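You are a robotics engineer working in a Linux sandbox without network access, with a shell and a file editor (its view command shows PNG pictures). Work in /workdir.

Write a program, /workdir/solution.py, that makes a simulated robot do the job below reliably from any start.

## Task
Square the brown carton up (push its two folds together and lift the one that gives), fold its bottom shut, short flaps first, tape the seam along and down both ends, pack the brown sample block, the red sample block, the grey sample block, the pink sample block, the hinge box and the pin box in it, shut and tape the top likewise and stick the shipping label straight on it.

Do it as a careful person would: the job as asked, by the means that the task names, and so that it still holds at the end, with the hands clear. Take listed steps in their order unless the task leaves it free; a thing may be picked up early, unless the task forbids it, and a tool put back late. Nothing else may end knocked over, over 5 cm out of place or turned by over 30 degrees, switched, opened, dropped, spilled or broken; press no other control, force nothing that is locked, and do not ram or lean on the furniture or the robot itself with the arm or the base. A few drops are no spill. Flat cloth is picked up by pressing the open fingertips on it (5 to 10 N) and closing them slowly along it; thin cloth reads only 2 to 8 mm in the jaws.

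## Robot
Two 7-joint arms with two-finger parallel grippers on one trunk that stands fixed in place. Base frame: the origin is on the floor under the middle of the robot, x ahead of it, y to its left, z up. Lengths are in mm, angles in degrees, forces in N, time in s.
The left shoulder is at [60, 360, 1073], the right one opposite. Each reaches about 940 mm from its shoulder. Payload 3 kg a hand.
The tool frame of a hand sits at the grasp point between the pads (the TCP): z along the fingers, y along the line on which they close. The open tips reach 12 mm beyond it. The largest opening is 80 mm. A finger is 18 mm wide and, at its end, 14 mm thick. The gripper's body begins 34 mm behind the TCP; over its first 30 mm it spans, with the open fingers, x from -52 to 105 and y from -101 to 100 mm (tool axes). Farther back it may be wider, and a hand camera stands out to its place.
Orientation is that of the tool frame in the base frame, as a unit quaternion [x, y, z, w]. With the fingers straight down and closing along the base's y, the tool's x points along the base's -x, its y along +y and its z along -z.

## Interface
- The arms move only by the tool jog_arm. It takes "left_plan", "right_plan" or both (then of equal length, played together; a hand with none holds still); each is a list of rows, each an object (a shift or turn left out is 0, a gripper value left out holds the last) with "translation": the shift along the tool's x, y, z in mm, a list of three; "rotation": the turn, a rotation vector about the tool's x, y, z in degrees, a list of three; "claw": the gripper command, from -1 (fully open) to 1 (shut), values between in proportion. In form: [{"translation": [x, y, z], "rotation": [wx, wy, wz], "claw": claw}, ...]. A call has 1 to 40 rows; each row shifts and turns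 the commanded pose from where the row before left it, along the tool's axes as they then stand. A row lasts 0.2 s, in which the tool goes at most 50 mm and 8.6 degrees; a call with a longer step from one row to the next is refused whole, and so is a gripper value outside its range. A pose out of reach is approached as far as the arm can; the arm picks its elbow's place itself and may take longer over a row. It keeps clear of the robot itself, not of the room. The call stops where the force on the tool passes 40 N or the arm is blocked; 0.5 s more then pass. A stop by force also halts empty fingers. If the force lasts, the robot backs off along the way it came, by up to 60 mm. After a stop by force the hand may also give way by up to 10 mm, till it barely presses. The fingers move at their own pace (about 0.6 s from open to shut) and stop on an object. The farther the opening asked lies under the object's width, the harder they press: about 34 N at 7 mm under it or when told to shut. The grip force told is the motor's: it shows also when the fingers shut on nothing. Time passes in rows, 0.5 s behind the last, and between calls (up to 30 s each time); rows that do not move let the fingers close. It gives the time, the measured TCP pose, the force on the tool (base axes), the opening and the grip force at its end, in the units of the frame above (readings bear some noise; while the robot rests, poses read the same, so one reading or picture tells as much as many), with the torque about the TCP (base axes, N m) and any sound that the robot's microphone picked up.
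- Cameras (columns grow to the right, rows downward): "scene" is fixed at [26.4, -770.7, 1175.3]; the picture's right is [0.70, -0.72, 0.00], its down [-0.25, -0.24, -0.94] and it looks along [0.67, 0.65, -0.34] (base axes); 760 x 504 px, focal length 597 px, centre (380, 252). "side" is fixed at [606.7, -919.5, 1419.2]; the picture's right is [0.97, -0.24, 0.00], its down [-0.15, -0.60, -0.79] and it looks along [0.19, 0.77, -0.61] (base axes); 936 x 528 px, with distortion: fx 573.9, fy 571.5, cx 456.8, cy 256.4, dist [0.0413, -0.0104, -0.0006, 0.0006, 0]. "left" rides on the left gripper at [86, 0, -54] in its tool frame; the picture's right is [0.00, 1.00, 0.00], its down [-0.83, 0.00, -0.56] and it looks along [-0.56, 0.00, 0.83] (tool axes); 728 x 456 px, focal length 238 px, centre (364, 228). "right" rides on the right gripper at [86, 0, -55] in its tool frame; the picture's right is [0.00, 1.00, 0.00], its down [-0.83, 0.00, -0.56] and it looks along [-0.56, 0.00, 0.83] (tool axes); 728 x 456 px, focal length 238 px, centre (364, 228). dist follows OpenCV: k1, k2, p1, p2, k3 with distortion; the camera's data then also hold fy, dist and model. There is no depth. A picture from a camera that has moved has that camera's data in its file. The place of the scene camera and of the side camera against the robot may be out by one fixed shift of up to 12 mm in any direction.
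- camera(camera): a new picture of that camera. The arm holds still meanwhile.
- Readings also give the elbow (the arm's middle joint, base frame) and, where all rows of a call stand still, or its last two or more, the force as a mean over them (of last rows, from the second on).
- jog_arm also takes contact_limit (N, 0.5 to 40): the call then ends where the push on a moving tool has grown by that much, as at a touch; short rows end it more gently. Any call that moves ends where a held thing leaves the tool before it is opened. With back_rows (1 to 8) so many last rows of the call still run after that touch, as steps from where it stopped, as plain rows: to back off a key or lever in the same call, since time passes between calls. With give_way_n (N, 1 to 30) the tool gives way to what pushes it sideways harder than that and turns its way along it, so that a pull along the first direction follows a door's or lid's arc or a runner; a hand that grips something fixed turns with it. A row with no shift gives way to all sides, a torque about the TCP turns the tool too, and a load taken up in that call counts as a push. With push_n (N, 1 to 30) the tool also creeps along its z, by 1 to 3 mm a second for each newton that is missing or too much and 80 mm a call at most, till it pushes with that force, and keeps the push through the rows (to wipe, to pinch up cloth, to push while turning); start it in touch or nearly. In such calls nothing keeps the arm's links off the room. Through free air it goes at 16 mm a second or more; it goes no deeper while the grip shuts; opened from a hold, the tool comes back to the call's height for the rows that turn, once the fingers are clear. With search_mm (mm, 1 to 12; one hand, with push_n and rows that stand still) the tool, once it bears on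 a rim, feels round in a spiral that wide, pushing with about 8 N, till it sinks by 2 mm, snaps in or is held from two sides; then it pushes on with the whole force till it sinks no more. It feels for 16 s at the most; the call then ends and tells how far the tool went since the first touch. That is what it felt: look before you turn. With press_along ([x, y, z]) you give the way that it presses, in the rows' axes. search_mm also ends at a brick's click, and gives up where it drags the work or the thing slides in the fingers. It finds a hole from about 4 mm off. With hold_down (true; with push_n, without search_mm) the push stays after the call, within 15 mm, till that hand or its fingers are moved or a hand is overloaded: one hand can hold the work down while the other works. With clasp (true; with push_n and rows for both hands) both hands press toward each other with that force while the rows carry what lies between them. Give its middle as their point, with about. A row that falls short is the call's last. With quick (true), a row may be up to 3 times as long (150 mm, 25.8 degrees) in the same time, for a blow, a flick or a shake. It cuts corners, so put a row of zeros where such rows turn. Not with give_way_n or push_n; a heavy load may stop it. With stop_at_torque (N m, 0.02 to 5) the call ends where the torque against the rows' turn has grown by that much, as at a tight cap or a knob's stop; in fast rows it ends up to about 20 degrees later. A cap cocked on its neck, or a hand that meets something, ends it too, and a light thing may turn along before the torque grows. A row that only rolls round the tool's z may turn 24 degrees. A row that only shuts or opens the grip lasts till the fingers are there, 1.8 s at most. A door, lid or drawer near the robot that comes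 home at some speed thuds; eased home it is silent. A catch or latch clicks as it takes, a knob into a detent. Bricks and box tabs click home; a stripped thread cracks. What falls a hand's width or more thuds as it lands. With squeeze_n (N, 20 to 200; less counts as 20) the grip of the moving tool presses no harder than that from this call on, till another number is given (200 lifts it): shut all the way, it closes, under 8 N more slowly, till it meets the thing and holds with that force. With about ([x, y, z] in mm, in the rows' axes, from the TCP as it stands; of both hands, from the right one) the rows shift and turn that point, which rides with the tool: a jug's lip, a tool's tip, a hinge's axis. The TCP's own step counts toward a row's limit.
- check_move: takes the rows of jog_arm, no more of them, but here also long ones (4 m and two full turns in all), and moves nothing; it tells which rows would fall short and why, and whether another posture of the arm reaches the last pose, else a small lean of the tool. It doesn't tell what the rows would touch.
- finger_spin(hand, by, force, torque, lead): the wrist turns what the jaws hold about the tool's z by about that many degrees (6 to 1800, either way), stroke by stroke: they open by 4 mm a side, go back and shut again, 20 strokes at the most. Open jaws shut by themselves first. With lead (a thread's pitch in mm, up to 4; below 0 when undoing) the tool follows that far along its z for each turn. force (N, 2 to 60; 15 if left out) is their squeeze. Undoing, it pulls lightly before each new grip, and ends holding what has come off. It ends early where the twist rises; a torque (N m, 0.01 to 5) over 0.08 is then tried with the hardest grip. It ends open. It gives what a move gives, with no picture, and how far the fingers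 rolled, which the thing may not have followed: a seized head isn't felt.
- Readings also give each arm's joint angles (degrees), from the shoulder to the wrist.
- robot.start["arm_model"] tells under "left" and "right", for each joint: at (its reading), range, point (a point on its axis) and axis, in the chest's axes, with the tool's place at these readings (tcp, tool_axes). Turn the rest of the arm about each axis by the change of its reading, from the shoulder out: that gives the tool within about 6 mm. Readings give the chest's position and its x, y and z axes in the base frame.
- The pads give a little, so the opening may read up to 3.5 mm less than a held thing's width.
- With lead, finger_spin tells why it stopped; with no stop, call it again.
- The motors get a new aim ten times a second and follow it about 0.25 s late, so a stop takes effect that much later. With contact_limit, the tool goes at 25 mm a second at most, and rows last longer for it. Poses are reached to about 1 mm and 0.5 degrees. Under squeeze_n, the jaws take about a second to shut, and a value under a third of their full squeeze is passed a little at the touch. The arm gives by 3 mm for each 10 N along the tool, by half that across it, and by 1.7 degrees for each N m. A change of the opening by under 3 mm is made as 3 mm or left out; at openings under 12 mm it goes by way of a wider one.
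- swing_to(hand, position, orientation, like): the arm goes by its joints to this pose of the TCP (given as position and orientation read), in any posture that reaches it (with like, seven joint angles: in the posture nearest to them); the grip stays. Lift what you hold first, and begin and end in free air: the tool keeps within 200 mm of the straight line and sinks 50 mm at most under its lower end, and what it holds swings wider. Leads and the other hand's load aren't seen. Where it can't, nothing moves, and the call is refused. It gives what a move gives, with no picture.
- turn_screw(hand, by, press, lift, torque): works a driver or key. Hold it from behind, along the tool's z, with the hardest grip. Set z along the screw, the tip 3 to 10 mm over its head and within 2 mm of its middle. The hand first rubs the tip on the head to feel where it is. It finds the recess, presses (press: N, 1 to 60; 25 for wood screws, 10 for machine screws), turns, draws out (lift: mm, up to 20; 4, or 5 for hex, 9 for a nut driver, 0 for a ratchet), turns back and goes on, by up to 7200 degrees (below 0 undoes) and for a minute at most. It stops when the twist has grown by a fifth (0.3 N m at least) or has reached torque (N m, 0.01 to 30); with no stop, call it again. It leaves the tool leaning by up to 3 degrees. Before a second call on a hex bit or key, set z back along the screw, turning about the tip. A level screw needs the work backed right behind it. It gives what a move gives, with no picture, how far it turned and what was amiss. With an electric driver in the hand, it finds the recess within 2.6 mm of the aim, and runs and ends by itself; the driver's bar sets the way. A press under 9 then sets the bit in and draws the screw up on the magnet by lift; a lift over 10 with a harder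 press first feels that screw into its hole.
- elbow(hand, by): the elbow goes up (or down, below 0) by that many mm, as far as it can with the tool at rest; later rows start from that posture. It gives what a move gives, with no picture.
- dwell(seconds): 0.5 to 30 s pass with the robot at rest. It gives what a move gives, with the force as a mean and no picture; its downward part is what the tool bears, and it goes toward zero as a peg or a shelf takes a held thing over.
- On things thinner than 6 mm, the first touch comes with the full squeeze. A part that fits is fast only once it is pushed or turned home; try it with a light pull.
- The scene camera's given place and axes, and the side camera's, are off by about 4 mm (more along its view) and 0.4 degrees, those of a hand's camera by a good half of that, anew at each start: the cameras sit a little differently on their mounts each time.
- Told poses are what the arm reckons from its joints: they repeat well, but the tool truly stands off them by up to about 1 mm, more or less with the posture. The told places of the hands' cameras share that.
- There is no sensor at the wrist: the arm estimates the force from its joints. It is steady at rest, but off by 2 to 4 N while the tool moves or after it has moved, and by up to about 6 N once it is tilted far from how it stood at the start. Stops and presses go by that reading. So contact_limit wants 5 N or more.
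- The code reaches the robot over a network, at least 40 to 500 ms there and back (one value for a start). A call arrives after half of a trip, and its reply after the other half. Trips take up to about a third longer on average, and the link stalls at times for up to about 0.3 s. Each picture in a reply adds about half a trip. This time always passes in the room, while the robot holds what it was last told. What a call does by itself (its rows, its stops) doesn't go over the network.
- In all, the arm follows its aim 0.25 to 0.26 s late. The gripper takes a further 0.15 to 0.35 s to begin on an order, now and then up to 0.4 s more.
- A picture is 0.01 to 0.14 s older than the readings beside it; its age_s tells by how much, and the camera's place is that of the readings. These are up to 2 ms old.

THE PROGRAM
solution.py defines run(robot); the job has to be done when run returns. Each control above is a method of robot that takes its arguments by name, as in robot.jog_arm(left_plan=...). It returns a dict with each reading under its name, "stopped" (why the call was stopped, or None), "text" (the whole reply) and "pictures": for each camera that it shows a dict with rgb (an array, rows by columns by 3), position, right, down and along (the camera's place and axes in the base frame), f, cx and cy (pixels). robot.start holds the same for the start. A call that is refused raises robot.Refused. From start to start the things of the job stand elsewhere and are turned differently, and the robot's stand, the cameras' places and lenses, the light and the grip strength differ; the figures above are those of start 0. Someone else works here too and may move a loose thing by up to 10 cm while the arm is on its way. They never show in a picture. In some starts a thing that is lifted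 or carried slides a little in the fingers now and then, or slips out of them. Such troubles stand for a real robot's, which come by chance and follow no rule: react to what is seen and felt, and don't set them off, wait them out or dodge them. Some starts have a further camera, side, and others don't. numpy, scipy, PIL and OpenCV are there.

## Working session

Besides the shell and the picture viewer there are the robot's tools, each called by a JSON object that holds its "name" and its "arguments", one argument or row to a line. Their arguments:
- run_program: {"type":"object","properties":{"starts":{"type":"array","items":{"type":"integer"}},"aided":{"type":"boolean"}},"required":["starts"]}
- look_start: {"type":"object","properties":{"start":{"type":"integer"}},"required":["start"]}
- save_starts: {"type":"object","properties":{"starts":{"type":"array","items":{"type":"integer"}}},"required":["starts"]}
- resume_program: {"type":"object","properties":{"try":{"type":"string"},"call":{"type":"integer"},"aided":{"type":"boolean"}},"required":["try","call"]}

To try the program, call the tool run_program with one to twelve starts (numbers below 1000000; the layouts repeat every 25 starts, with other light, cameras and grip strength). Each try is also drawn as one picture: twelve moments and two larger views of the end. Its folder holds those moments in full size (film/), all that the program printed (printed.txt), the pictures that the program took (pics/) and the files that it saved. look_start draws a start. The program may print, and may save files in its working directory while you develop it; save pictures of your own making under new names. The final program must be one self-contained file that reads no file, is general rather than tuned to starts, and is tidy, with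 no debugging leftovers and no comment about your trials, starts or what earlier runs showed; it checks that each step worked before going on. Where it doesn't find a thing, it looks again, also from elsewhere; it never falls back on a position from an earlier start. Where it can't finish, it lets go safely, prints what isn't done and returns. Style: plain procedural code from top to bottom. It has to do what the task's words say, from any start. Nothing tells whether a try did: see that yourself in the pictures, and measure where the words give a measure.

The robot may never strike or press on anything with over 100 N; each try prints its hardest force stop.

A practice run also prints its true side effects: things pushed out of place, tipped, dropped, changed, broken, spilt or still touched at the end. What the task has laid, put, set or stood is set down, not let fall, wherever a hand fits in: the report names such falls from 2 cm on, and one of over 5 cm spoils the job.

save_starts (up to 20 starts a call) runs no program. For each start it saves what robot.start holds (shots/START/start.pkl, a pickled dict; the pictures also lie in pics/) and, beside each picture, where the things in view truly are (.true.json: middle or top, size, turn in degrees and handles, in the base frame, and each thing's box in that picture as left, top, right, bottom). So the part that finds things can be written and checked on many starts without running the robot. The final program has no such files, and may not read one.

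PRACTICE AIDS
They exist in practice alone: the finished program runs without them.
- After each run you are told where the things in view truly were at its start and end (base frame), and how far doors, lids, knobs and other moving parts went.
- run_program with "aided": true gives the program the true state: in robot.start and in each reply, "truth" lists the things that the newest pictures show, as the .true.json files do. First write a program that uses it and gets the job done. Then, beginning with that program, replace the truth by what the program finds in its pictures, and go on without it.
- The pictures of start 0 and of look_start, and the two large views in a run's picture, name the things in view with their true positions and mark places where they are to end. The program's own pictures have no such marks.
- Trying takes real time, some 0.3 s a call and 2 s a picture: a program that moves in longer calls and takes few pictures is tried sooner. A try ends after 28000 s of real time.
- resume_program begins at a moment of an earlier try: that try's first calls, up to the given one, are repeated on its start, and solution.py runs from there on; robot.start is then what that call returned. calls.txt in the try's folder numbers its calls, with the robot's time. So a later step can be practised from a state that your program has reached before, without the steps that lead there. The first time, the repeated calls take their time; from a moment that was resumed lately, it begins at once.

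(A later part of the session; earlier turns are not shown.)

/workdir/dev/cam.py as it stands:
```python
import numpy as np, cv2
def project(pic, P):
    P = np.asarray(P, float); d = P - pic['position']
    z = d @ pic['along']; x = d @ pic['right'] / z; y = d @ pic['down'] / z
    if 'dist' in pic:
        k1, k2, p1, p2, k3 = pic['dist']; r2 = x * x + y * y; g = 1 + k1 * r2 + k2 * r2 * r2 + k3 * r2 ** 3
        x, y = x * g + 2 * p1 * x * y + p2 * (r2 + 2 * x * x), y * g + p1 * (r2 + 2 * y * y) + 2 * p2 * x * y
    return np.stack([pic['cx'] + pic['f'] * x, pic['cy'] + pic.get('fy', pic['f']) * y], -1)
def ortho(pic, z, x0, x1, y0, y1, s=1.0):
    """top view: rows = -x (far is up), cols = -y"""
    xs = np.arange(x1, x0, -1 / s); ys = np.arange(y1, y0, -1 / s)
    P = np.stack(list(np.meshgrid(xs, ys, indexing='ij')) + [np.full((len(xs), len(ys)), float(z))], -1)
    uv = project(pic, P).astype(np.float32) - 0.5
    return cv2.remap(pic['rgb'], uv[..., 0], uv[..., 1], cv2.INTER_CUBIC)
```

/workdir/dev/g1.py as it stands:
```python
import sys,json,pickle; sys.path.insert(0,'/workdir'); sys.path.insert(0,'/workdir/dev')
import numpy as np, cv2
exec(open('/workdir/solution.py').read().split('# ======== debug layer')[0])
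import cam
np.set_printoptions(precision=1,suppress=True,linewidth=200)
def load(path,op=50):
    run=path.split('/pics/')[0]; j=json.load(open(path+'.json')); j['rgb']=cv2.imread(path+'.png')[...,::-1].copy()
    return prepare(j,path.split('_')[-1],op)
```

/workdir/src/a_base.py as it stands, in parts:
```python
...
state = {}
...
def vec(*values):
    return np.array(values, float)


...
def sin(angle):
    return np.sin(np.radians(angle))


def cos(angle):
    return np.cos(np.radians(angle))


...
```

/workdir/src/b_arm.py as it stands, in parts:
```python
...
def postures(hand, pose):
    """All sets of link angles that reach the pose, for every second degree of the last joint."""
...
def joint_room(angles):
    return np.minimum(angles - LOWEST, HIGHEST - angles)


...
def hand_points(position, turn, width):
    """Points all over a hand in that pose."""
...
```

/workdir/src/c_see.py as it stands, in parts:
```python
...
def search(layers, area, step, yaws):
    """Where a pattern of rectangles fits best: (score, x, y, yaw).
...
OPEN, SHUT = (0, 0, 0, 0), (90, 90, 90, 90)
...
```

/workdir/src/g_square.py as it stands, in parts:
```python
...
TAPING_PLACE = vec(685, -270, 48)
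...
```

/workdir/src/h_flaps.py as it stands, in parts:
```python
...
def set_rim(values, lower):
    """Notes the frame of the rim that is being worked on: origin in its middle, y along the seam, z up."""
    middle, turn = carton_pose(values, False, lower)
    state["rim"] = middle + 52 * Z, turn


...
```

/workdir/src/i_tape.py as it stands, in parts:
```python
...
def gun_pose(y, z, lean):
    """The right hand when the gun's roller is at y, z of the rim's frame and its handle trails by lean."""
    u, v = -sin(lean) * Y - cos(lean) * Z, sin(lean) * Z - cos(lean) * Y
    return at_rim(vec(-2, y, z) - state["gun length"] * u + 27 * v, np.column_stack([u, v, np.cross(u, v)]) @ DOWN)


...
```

```bash
cd /workdir; cat > dev/w1.py <<'E'
import re,glob,numpy as np,sys
np.set_printoptions(precision=1,suppress=True)
inw=np.array([-np.sin(np.radians(49)),np.cos(np.radians(49)),0])
for run in sorted(glob.glob('/workdir/runs/08[169]_start*')+glob.glob('/workdir/runs/09*_start*')):
    if len(sys.argv)>1 and not re.search(sys.argv[1],run): continue
    try: L=open(run+'/trace.txt').read().split('\n')
    except: continue
    out=[]
    for i,l in enumerate(L):
        if ' roll ' in l and i+1<len(L) and 'settle' in L[i+1] and 'feel_gun_length' in L[i-1]:
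            def P(l): return [np.array(eval(x)) for x in re.findall(r'\[[^\]]*\]',l)[:3]]+[float(re.search(r' o([\d.]+)',l).group(1))]
            p0,f0,t0,o0=P(l); s=''
            for m in L[i+2:]:
                if ' roll ' not in m: break
                p,f,t,o=P(m)
                if p[2]-p0[2]>85: break
                s+=f" [{(p-p0)@inw:.0f} F{-(f-f0)@inw:.1f} T{np.linalg.norm(t-t0):.2f} o{o-o0:+.1f}{' RIP' if 'rip' in m else ''}]"
            out.append(f"   {l.split()[0]} o{o0}"+s)
    print(run[-12:]); print('\n'.join(out))
E
python3 dev/w1.py '08[69]_' | cut -c1-220
```

```text
086_start101
   186 o22.1 [12 F6.0 T0.89 o+0.0 RIP] [11 F6.2 T0.76 o+0.0 RIP] [12 F5.1 T0.73 o+0.0 RIP]
   443 o22.1 [12 F4.8 T0.84 o+0.2 RIP] [12 F5.2 T0.81 o+0.2 RIP] [12 F3.6 T0.90 o+0.2 RIP]
086_start108
   179 o22.0 [10 F6.0 T1.11 o+0.3 RIP] [11 F7.4 T1.08 o+0.3 RIP] [11 F7.1 T1.05 o+0.3 RIP]
   450 o22.0 [12 F7.4 T0.83 o+0.3 RIP] [12 F7.6 T0.95 o+0.3 RIP] [12 F6.6 T0.73 o+0.3 RIP]
086_start110
   115 o22.0 [12 F6.8 T0.70 o+0.2 RIP] [11 F7.5 T0.75 o+0.2 RIP] [11 F6.3 T0.73 o+0.2 RIP]
   419 o22.0 [12 F4.4 T1.11 o+0.4 RIP] [11 F4.2 T0.87 o+0.4 RIP] [11 F5.9 T0.80 o+0.4 RIP]
086_start112
   196 o21.8 [14 F4.4 T0.63 o+0.4 RIP] [13 F3.6 T0.83 o+0.4 RIP] [14 F3.0 T0.43 o+0.4 RIP]
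   437 o21.8 [16 F4.7 T0.72 o+0.4 RIP] [16 F5.0 T0.87 o+0.4 RIP] [15 F4.4 T0.67 o+0.4 RIP]
086_start113
   115 o22.1 [11 F4.7 T0.59 o+0.3 RIP] [12 F5.3 T0.63 o+0.3 RIP] [12 F3.8 T0.62 o+0.3 RIP]
   386 o22.1 [14 F6.4 T0.74 o+0.3 RIP] [14 F5.3 T0.60 o+0.3 RIP] [14 F6.1 T0.59 o+0.3 RIP]
086_start117
   115 o21.8 [12 F5.7 T0.93 o+0.4 RIP] [11 F5.9 T0.66 o+0.4 RIP] [12 F5.5 T0.77 o+0.4 RIP]
   407 o21.8 [12 F6.0 T0.60 o+0.4 RIP] [12 F5.5 T0.79 o+0.4 RIP] [11 F5.0 T0.78 o+0.4 RIP]
086_start120
   115 o22.1 [13 F3.5 T0.42 o+0.1 RIP] [13 F2.4 T0.42 o+0.3 RIP] [13 F4.7 T0.41 o+0.3 RIP]
   407 o22.1 [12 F4.0 T0.53 o+0.5 RIP] [13 F4.2 T0.61 o+0.5 RIP] [12 F5.2 T0.55 o+0.5 RIP]
086_start121
   115 o22.0 [12 F6.4 T0.87 o+0.1 RIP] [12 F5.2 T0.98 o+0.1 RIP] [13 F6.0 T0.90 o+0.1 RIP]
   487 o22.0 [11 F6.1 T0.85 o+0.1 RIP] [10 F6.4 T0.82 o+0.1 RIP] [11 F5.9 T0.73 o+0.2 RIP]
086_start123
   144 o22.1 [11 F7.7 T0.80 o+0.0 RIP] [11 F7.3 T0.75 o+0.2 RIP] [11 F8.0 T0.70 o+0.2 RIP]
   438 o22.1 [12 F6.7 T0.84 o+0.2 RIP] [12 F5.7 T0.87 o+0.2 RIP] [11 F6.4 T0.75 o+0.2 RIP]
/086_start19
   149 o22.0 [13 F4.8 T0.69 o+0.0 RIP] [13 F6.5 T0.60 o+0.4 RIP] [12 F5.1 T0.55 o+0.4 RIP]
   400 o22.0 [14 F6.7 T0.70 o+0.4 RIP] [14 F6.1 T0.60 o+0.4 RIP] [13 F6.8 T0.59 o+0.4 RIP]
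/086_start23
   156 o21.8 [13 F4.9 T0.61 o+0.4 RIP] [13 F4.3 T0.70 o+0.4 RIP] [13 F5.2 T0.64 o+0.4 RIP]
   434 o21.8 [12 F6.6 T0.70 o+0.4 RIP] [12 F4.9 T0.51 o+0.4 RIP] [12 F4.8 T0.71 o+0.4 RIP]
s/086_start3
   158 o22.1 [11 F6.3 T1.04 o+0.0 RIP] [12 F6.5 T1.04 o+0.0 RIP] [12 F6.4 T1.00 o+0.0 RIP]
   420 o22.1 [11 F7.7 T1.02 o+0.0 RIP] [11 F6.3 T0.84 o+0.0 RIP] [11 F5.5 T0.89 o+0.0 RIP]
089_start204
   178 o22.0 [13 F4.9 T1.00 o+0.2 RIP] [13 F4.4 T0.83 o+0.2 RIP] [13 F6.0 T0.82 o+0.2 RIP]
   419 o22.0 [13 F5.7 T0.99 o+0.2 RIP] [12 F4.9 T1.01 o+0.2 RIP] [12 F6.3 T0.97 o+0.2 RIP]
089_start206
   115 o22.0 [13 F2.4 T0.48 o+0.8] [13 F3.1 T0.38 o+0.8] [13 F2.9 T0.42 o+0.8]
   203 o22.0 [11 F3.8 T0.48 o+0.5 RIP] [11 F4.7 T0.52 o+0.5] [11 F3.4 T0.42 o+0.8 RIP]
   488 o22.0 [13 F3.2 T0.51 o+0.8 RIP] [13 F4.5 T0.52 o+0.8] [13 F3.3 T0.47 o+0.8]
   568 o22.0 [13 F2.2 T0.50 o+0.8 RIP] [13 F3.6 T0.55 o+0.8] [12 F3.4 T0.37 o+0.8]
   648 o22.0 [14 F3.1 T0.33 o+0.8 RIP] [14 F2.7 T0.39 o+0.8] [15 F1.7 T0.50 o+0.8 RIP]
   737 o22.0 [14 F4.5 T0.49 o+0.5 RIP] [14 F4.7 T0.42 o+0.5] [14 F3.1 T0.35 o+0.5]
089_start212
   198 o22.0 [12 F5.1 T0.85 o+0.0 RIP] [12 F6.1 T0.74 o+0.0 RIP] [12 F6.1 T0.69 o+0.2 RIP]
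   440 o22.0 [11 F6.4 T0.89 o+0.2 RIP] [12 F9.7 T0.90 o+0.2 RIP] [12 F5.7 T0.88 o+0.2 RIP]
089_start213
   115 o22.0 [13 F3.2 T0.63 o+0.3 RIP] [13 F4.4 T0.66 o+0.3 RIP] [13 F4.0 T0.50 o+0.3 RIP]
   391 o22.0 [14 F3.3 T0.69 o+0.5 RIP] [14 F4.2 T0.58 o+0.5] [14 F4.2 T0.67 o+0.5 RIP]
089_start215
   115 o22.1 [13 F4.7 T0.81 o+0.0 RIP] [13 F5.0 T0.61 o+0.0 RIP] [13 F3.9 T0.67 o+0.0 RIP]
   422 o22.1 [12 F6.3 T0.66 o+0.3 RIP] [12 F5.2 T0.72 o+0.3 RIP] [12 F5.5 T0.75 o+0.3 RIP]
089_start216
   115 o21.9 [12 F4.6 T0.91 o+0.3 RIP] [12 F6.1 T0.88 o+0.3 RIP] [12 F5.5 T0.82 o+0.3 RIP]
   425 o21.9 [11 F7.9 T0.85 o+0.3 RIP] [11 F6.3 T0.88 o+0.3 RIP] [11 F6.4 T0.71 o+0.3 RIP]
089_start222
   187 o22.1 [13 F2.8 T0.19 o+0.4] [15 F4.1 T0.54 o+0.9 RIP] [15 F4.6 T0.51 o+0.9] [16 F3.7 T0.40 o+0.9]
   273 o22.1 [12 F2.7 T0.31 o+0.7] [13 F2.7 T0.34 o+0.7] [13 F1.9 T0.44 o+0.7]
   350 o22.1 [14 F3.7 T0.49 o+0.7] [14 F3.6 T0.53 o+0.7] [14 F1.7 T0.36 o+0.7 RIP]
   445 o22.1 [13 F2.0 T0.54 o+0.4] [15 F3.8 T0.51 o+0.9 RIP] [15 F3.2 T0.47 o+0.9] [16 F3.4 T0.49 o+0.9]
089_start224
   132 o22.0 [12 F4.8 T0.76 o+0.3 RIP] [12 F4.9 T0.70 o+0.3 RIP] [13 F2.6 T0.83 o+0.3 RIP]
   400 o22.0 [12 F5.5 T0.83 o+0.3 RIP] [11 F5.5 T0.71 o+0.3 RIP] [11 F4.3 T0.56 o+0.3 RIP]
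```

```bash
cd /workdir; cat > dev/w2.py <<'E'
exec(open('/workdir/dev/g1.py').read())
import glob
state['gun length']=172
for lower in (OPEN,SHUT):
  for dx in ((0,0,0),(12,-12,4),(12,-12,-4),(-12,12,4)):
    set_rim(vec(*(TAPING_PLACE+dx),90),lower)
    for lean in (-38,-50,-55):
        s=''
        for y,z in ((-155,0),(-147,-62),(-133,-2)):
            pose=gun_pose(y,z,lean); F=postures('right',pose); F=F[(F[:,4]>0)&(F[:,1]>0)]
            if not len(F): s+=' none'; continue
            near=F[np.abs(F[:,2]-30).argmin()]; best=F[joint_room(F).min(1).argmax()]
            s+=f" | {near.round().astype(int)} r{joint_room(near).min():.0f} best{joint_room(best).min():.0f}"
        pts=hand_points(*gun_pose(-147,-62,lean),22); k=(pts[:,0]-0.45*(pts[:,2]-740)).argmax()
        print(lower[0],dx,lean,s,pts[k].round())
names=set()
for f in sorted(glob.glob('shots/*/pics/000_scene.true.json'))[:3]:
    j=json.load(open(f)); j=j if isinstance(j,list) else j.get('things',j); print([t['name'] for t in j])
E
python3 dev/w2.py; grep -h " roll " runs/089_start206/trace.txt | awk '$1>487 && $1<494' | cut -c1-200
```

```text
0 (0, 0, 0) -38  | [-42  58  42 -69  72 129 142] r22 best22 | [-41  62  40 -70  74 128 136] r28 best28 | [-44  54  43 -76  76 130 138] r26 best26 [ 938. -547.  949.]
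0 (0, 0, 0) -50  | [-39  64  39 -60  70 126 156] r8 best8 | [-35  67  33 -60  77 123 150] r14 best14 | [-43  62  44 -69  70 130 152] r12 best12 [ 947. -555.  900.]
0 (0, 0, 0) -55  | [-38  68  40 -56  67 126 162] r2 best2 | [-34  70  31 -56  76 122 156] r8 best8 | [-35  60  30 -65  81 123 156] r8 best8 [ 949. -556.  879.]
0 (12, -12, 4) -38  | [-35  65  39 -54  66 123 150] r14 best14 | [-35  69  36 -56  69 122 144] r20 best20 | [-33  57  29 -64  79 120 144] r20 best20 [ 969. -540.  949.]
0 (12, -12, 4) -50  none | [-28  80  32 -36  68 117 162] r2 best2 | [-35  68  39 -53  66 122 160] r4 best4 [ 979. -548.  900.]
0 (12, -12, 4) -55  none none none [ 980. -549.  879.]
0 (12, -12, -4) -38  | [-43  56  40 -70  77 130 140] r24 best24 | [-42  61  39 -71  78 130 134] r30 best30 | [-44  53  40 -77  81 130 136] r28 best28 [ 931. -576.  949.]
0 (12, -12, -4) -50  | [-40  63  38 -62  73 128 154] r10 best10 | [-36  66  31 -62  81 125 148] r16 best16 | [-44  60  43 -70  74 131 150] r14 best14 [ 939. -584.  900.]
0 (12, -12, -4) -55  | [-40  66  40 -59  70 129 160] r4 best4 | [-35  69  31 -58  79 124 154] r10 best10 | [-45  64  46 -67  69 132 156] r8 best8 [ 940. -586.  879.]
0 (-12, 12, 4) -38  | [-32  54  26 -67  83 119 142] r22 best22 | [-41  64  43 -69  70 127 138] r26 best26 | [-44  56  46 -75  71 129 140] r24 best24 [ 945. -516.  949.]
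0 (-12, 12, 4) -50  | [-27  61  20 -58  85 116 156] r8 best8 | [-35  69  35 -58  72 122 152] r12 best12 | [-34  58  30 -67  80 121 152] r12 best12 [ 955. -524.  900.]
0 (-12, 12, 4) -55  | [-28  65  22 -53  82 117 162] r2 best2 | [-33  72  33 -54  72 121 158] r6 best6 | [-36  62  35 -64  74 123 158] r6 best6 [ 956. -525.  879.]
90 (0, 0, 0) -38  | [-39  65  38 -66  74 127 136] r28 best28 | [-40  72  40 -65  72 127 132] r27 best32 | [-42  62  41 -74  76 128 132] r32 best32 [ 938. -547.  864.]
90 (0, 0, 0) -50  | [-38  74  41 -55  67 126 152] r12 best12 | [-34  79  35 -51  71 123 148] r16 best16 | [-36  67  33 -64  78 124 146] r18 best18 [ 947. -555.  816.]
90 (0, 0, 0) -55  | [-34  77  36 -49  69 123 158] r6 best6 | [-34  85  39 -44  65 123 156] r8 best8 | [-35  70  33 -60  77 123 152] r12 best12 [ 949. -556.  795.]
90 (12, -12, 4) -38  | [-28  71  23 -49  79 116 144] r20 best20 | [-34  81  40 -47  63 122 142] r18 best22 | [-37  69  39 -61  68 124 140] r24 best24 [ 969. -540.  864.]
90 (12, -12, 4) -50  none none | [-31  77  33 -46  69 119 156] r8 best8 [ 979. -548.  816.]
90 (12, -12, 4) -55  none none none [ 980. -549.  795.]
90 (12, -12, -4) -38  | [-41  64  37 -68  78 128 134] r30 best30 | [-42  71  40 -66  75 129 130] r28 best34 | [-43  61  39 -74  80 130 130] r34 best34 [ 931. -576.  864.]
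90 (12, -12, -4) -50  | [-40  73  41 -57  69 129 150] r14 best14 | [-37  78  37 -53  72 126 146] r18 best18 | [-37  66  31 -65  83 125 144] r20 best20 [ 939. -584.  816.]
90 (12, -12, -4) -55  | [-37  76  38 -52  70 126 156] r8 best8 | [-38  84  43 -47  64 127 154] r10 best10 | [-37  69  32 -62  80 125 150] r14 best14 [ 940. -586.  795.]
90 (-12, 12, 4) -38  | [-39  67  40 -65  70 125 138] r26 best26 | [-39  73  41 -63  68 125 134] r26 best30 | [-42  64  42 -73  72 127 134] r30 best30 [ 945. -516.  864.]
90 (-12, 12, 4) -50  | [-26  71  20 -52  84 115 152] r12 best12 | [-32  80  35 -48  69 120 150] r14 best14 | [-36  69  36 -63  73 123 148] r16 best16 [ 955. -524.  816.]
90 (-12, 12, 4) -55  | [-31  78  35 -46  68 120 160] r4 best4 | [-30  86  35 -40  67 119 158] r6 best6 | [-34  72  35 -58  72 122 154] r10 best10 [ 956. -525.  795.]
['brown carton', 'sample block', 'brown carton inside', 'sample block', 'sample block', 'sample block', 'hinge box', 'pin box', 'shipping label', 'brown carton left bottom flap', 'brown carton front bottom flap', 'brown carton back bottom flap', 'brown carton right bottom flap', 'brown carton left wall', 'brown carton back wall', 'label feeder']
['brown carton', 'sample block', 'brown carton inside', 'sample block', 'sample block', 'sample block', 'hinge box', 'pin box', 'shipping label', 'brown carton left bottom flap', 'brown carton front bottom flap', 'brown carton back bottom flap', 'brown carton left wall', 'brown carton right bottom flap']
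['brown carton', 'sample block', 'brown carton inside', 'sample block', 'sample block', 'sample block', 'hinge box', 'pin box', 'shipping label', 'brown carton left bottom flap', 'brown carton front bottom flap', 'brown carton left wall', 'brown carton back bottom flap', 'brown carton back wall', 'brown carton left top flap', 'brown carton front top flap']
488 955.5 roll [894, -446, 902] F[0.6, 1.0, -3.7] T[0.11, -0.36, 0.01] o22.0 q[-32, 70, 29, 61, 81, 58, 87]  
490 958.5 roll [884, -438, 924] F[2.7, -1.4, -4.5] T[-0.2, -0.76, 0.05] o22.8 q[-35, 65, 30, 68, 83, 57, 85]  heard: rip
491 959.9 roll [884, -438, 940] F[3.0, -3.1, -4.7] T[-0.08, -0.83, 0.12] o22.8 q[-35, 63, 30, 69, 83, 57, 86]  
492 961.4 roll [884, -438, 962] F[3.4, -0.8, -3.5] T[-0.11, -0.77, -0.06] o22.8 q[-35, 60, 31, 71, 83, 57, 87]  
493 967.0 roll [802, -366, 1035] F[1.7, -0.1, -4.5] T[0.27, -0.4, 0.15] o22.0 q[-44, 38, 39, 100, 96, 54, 42]  
```

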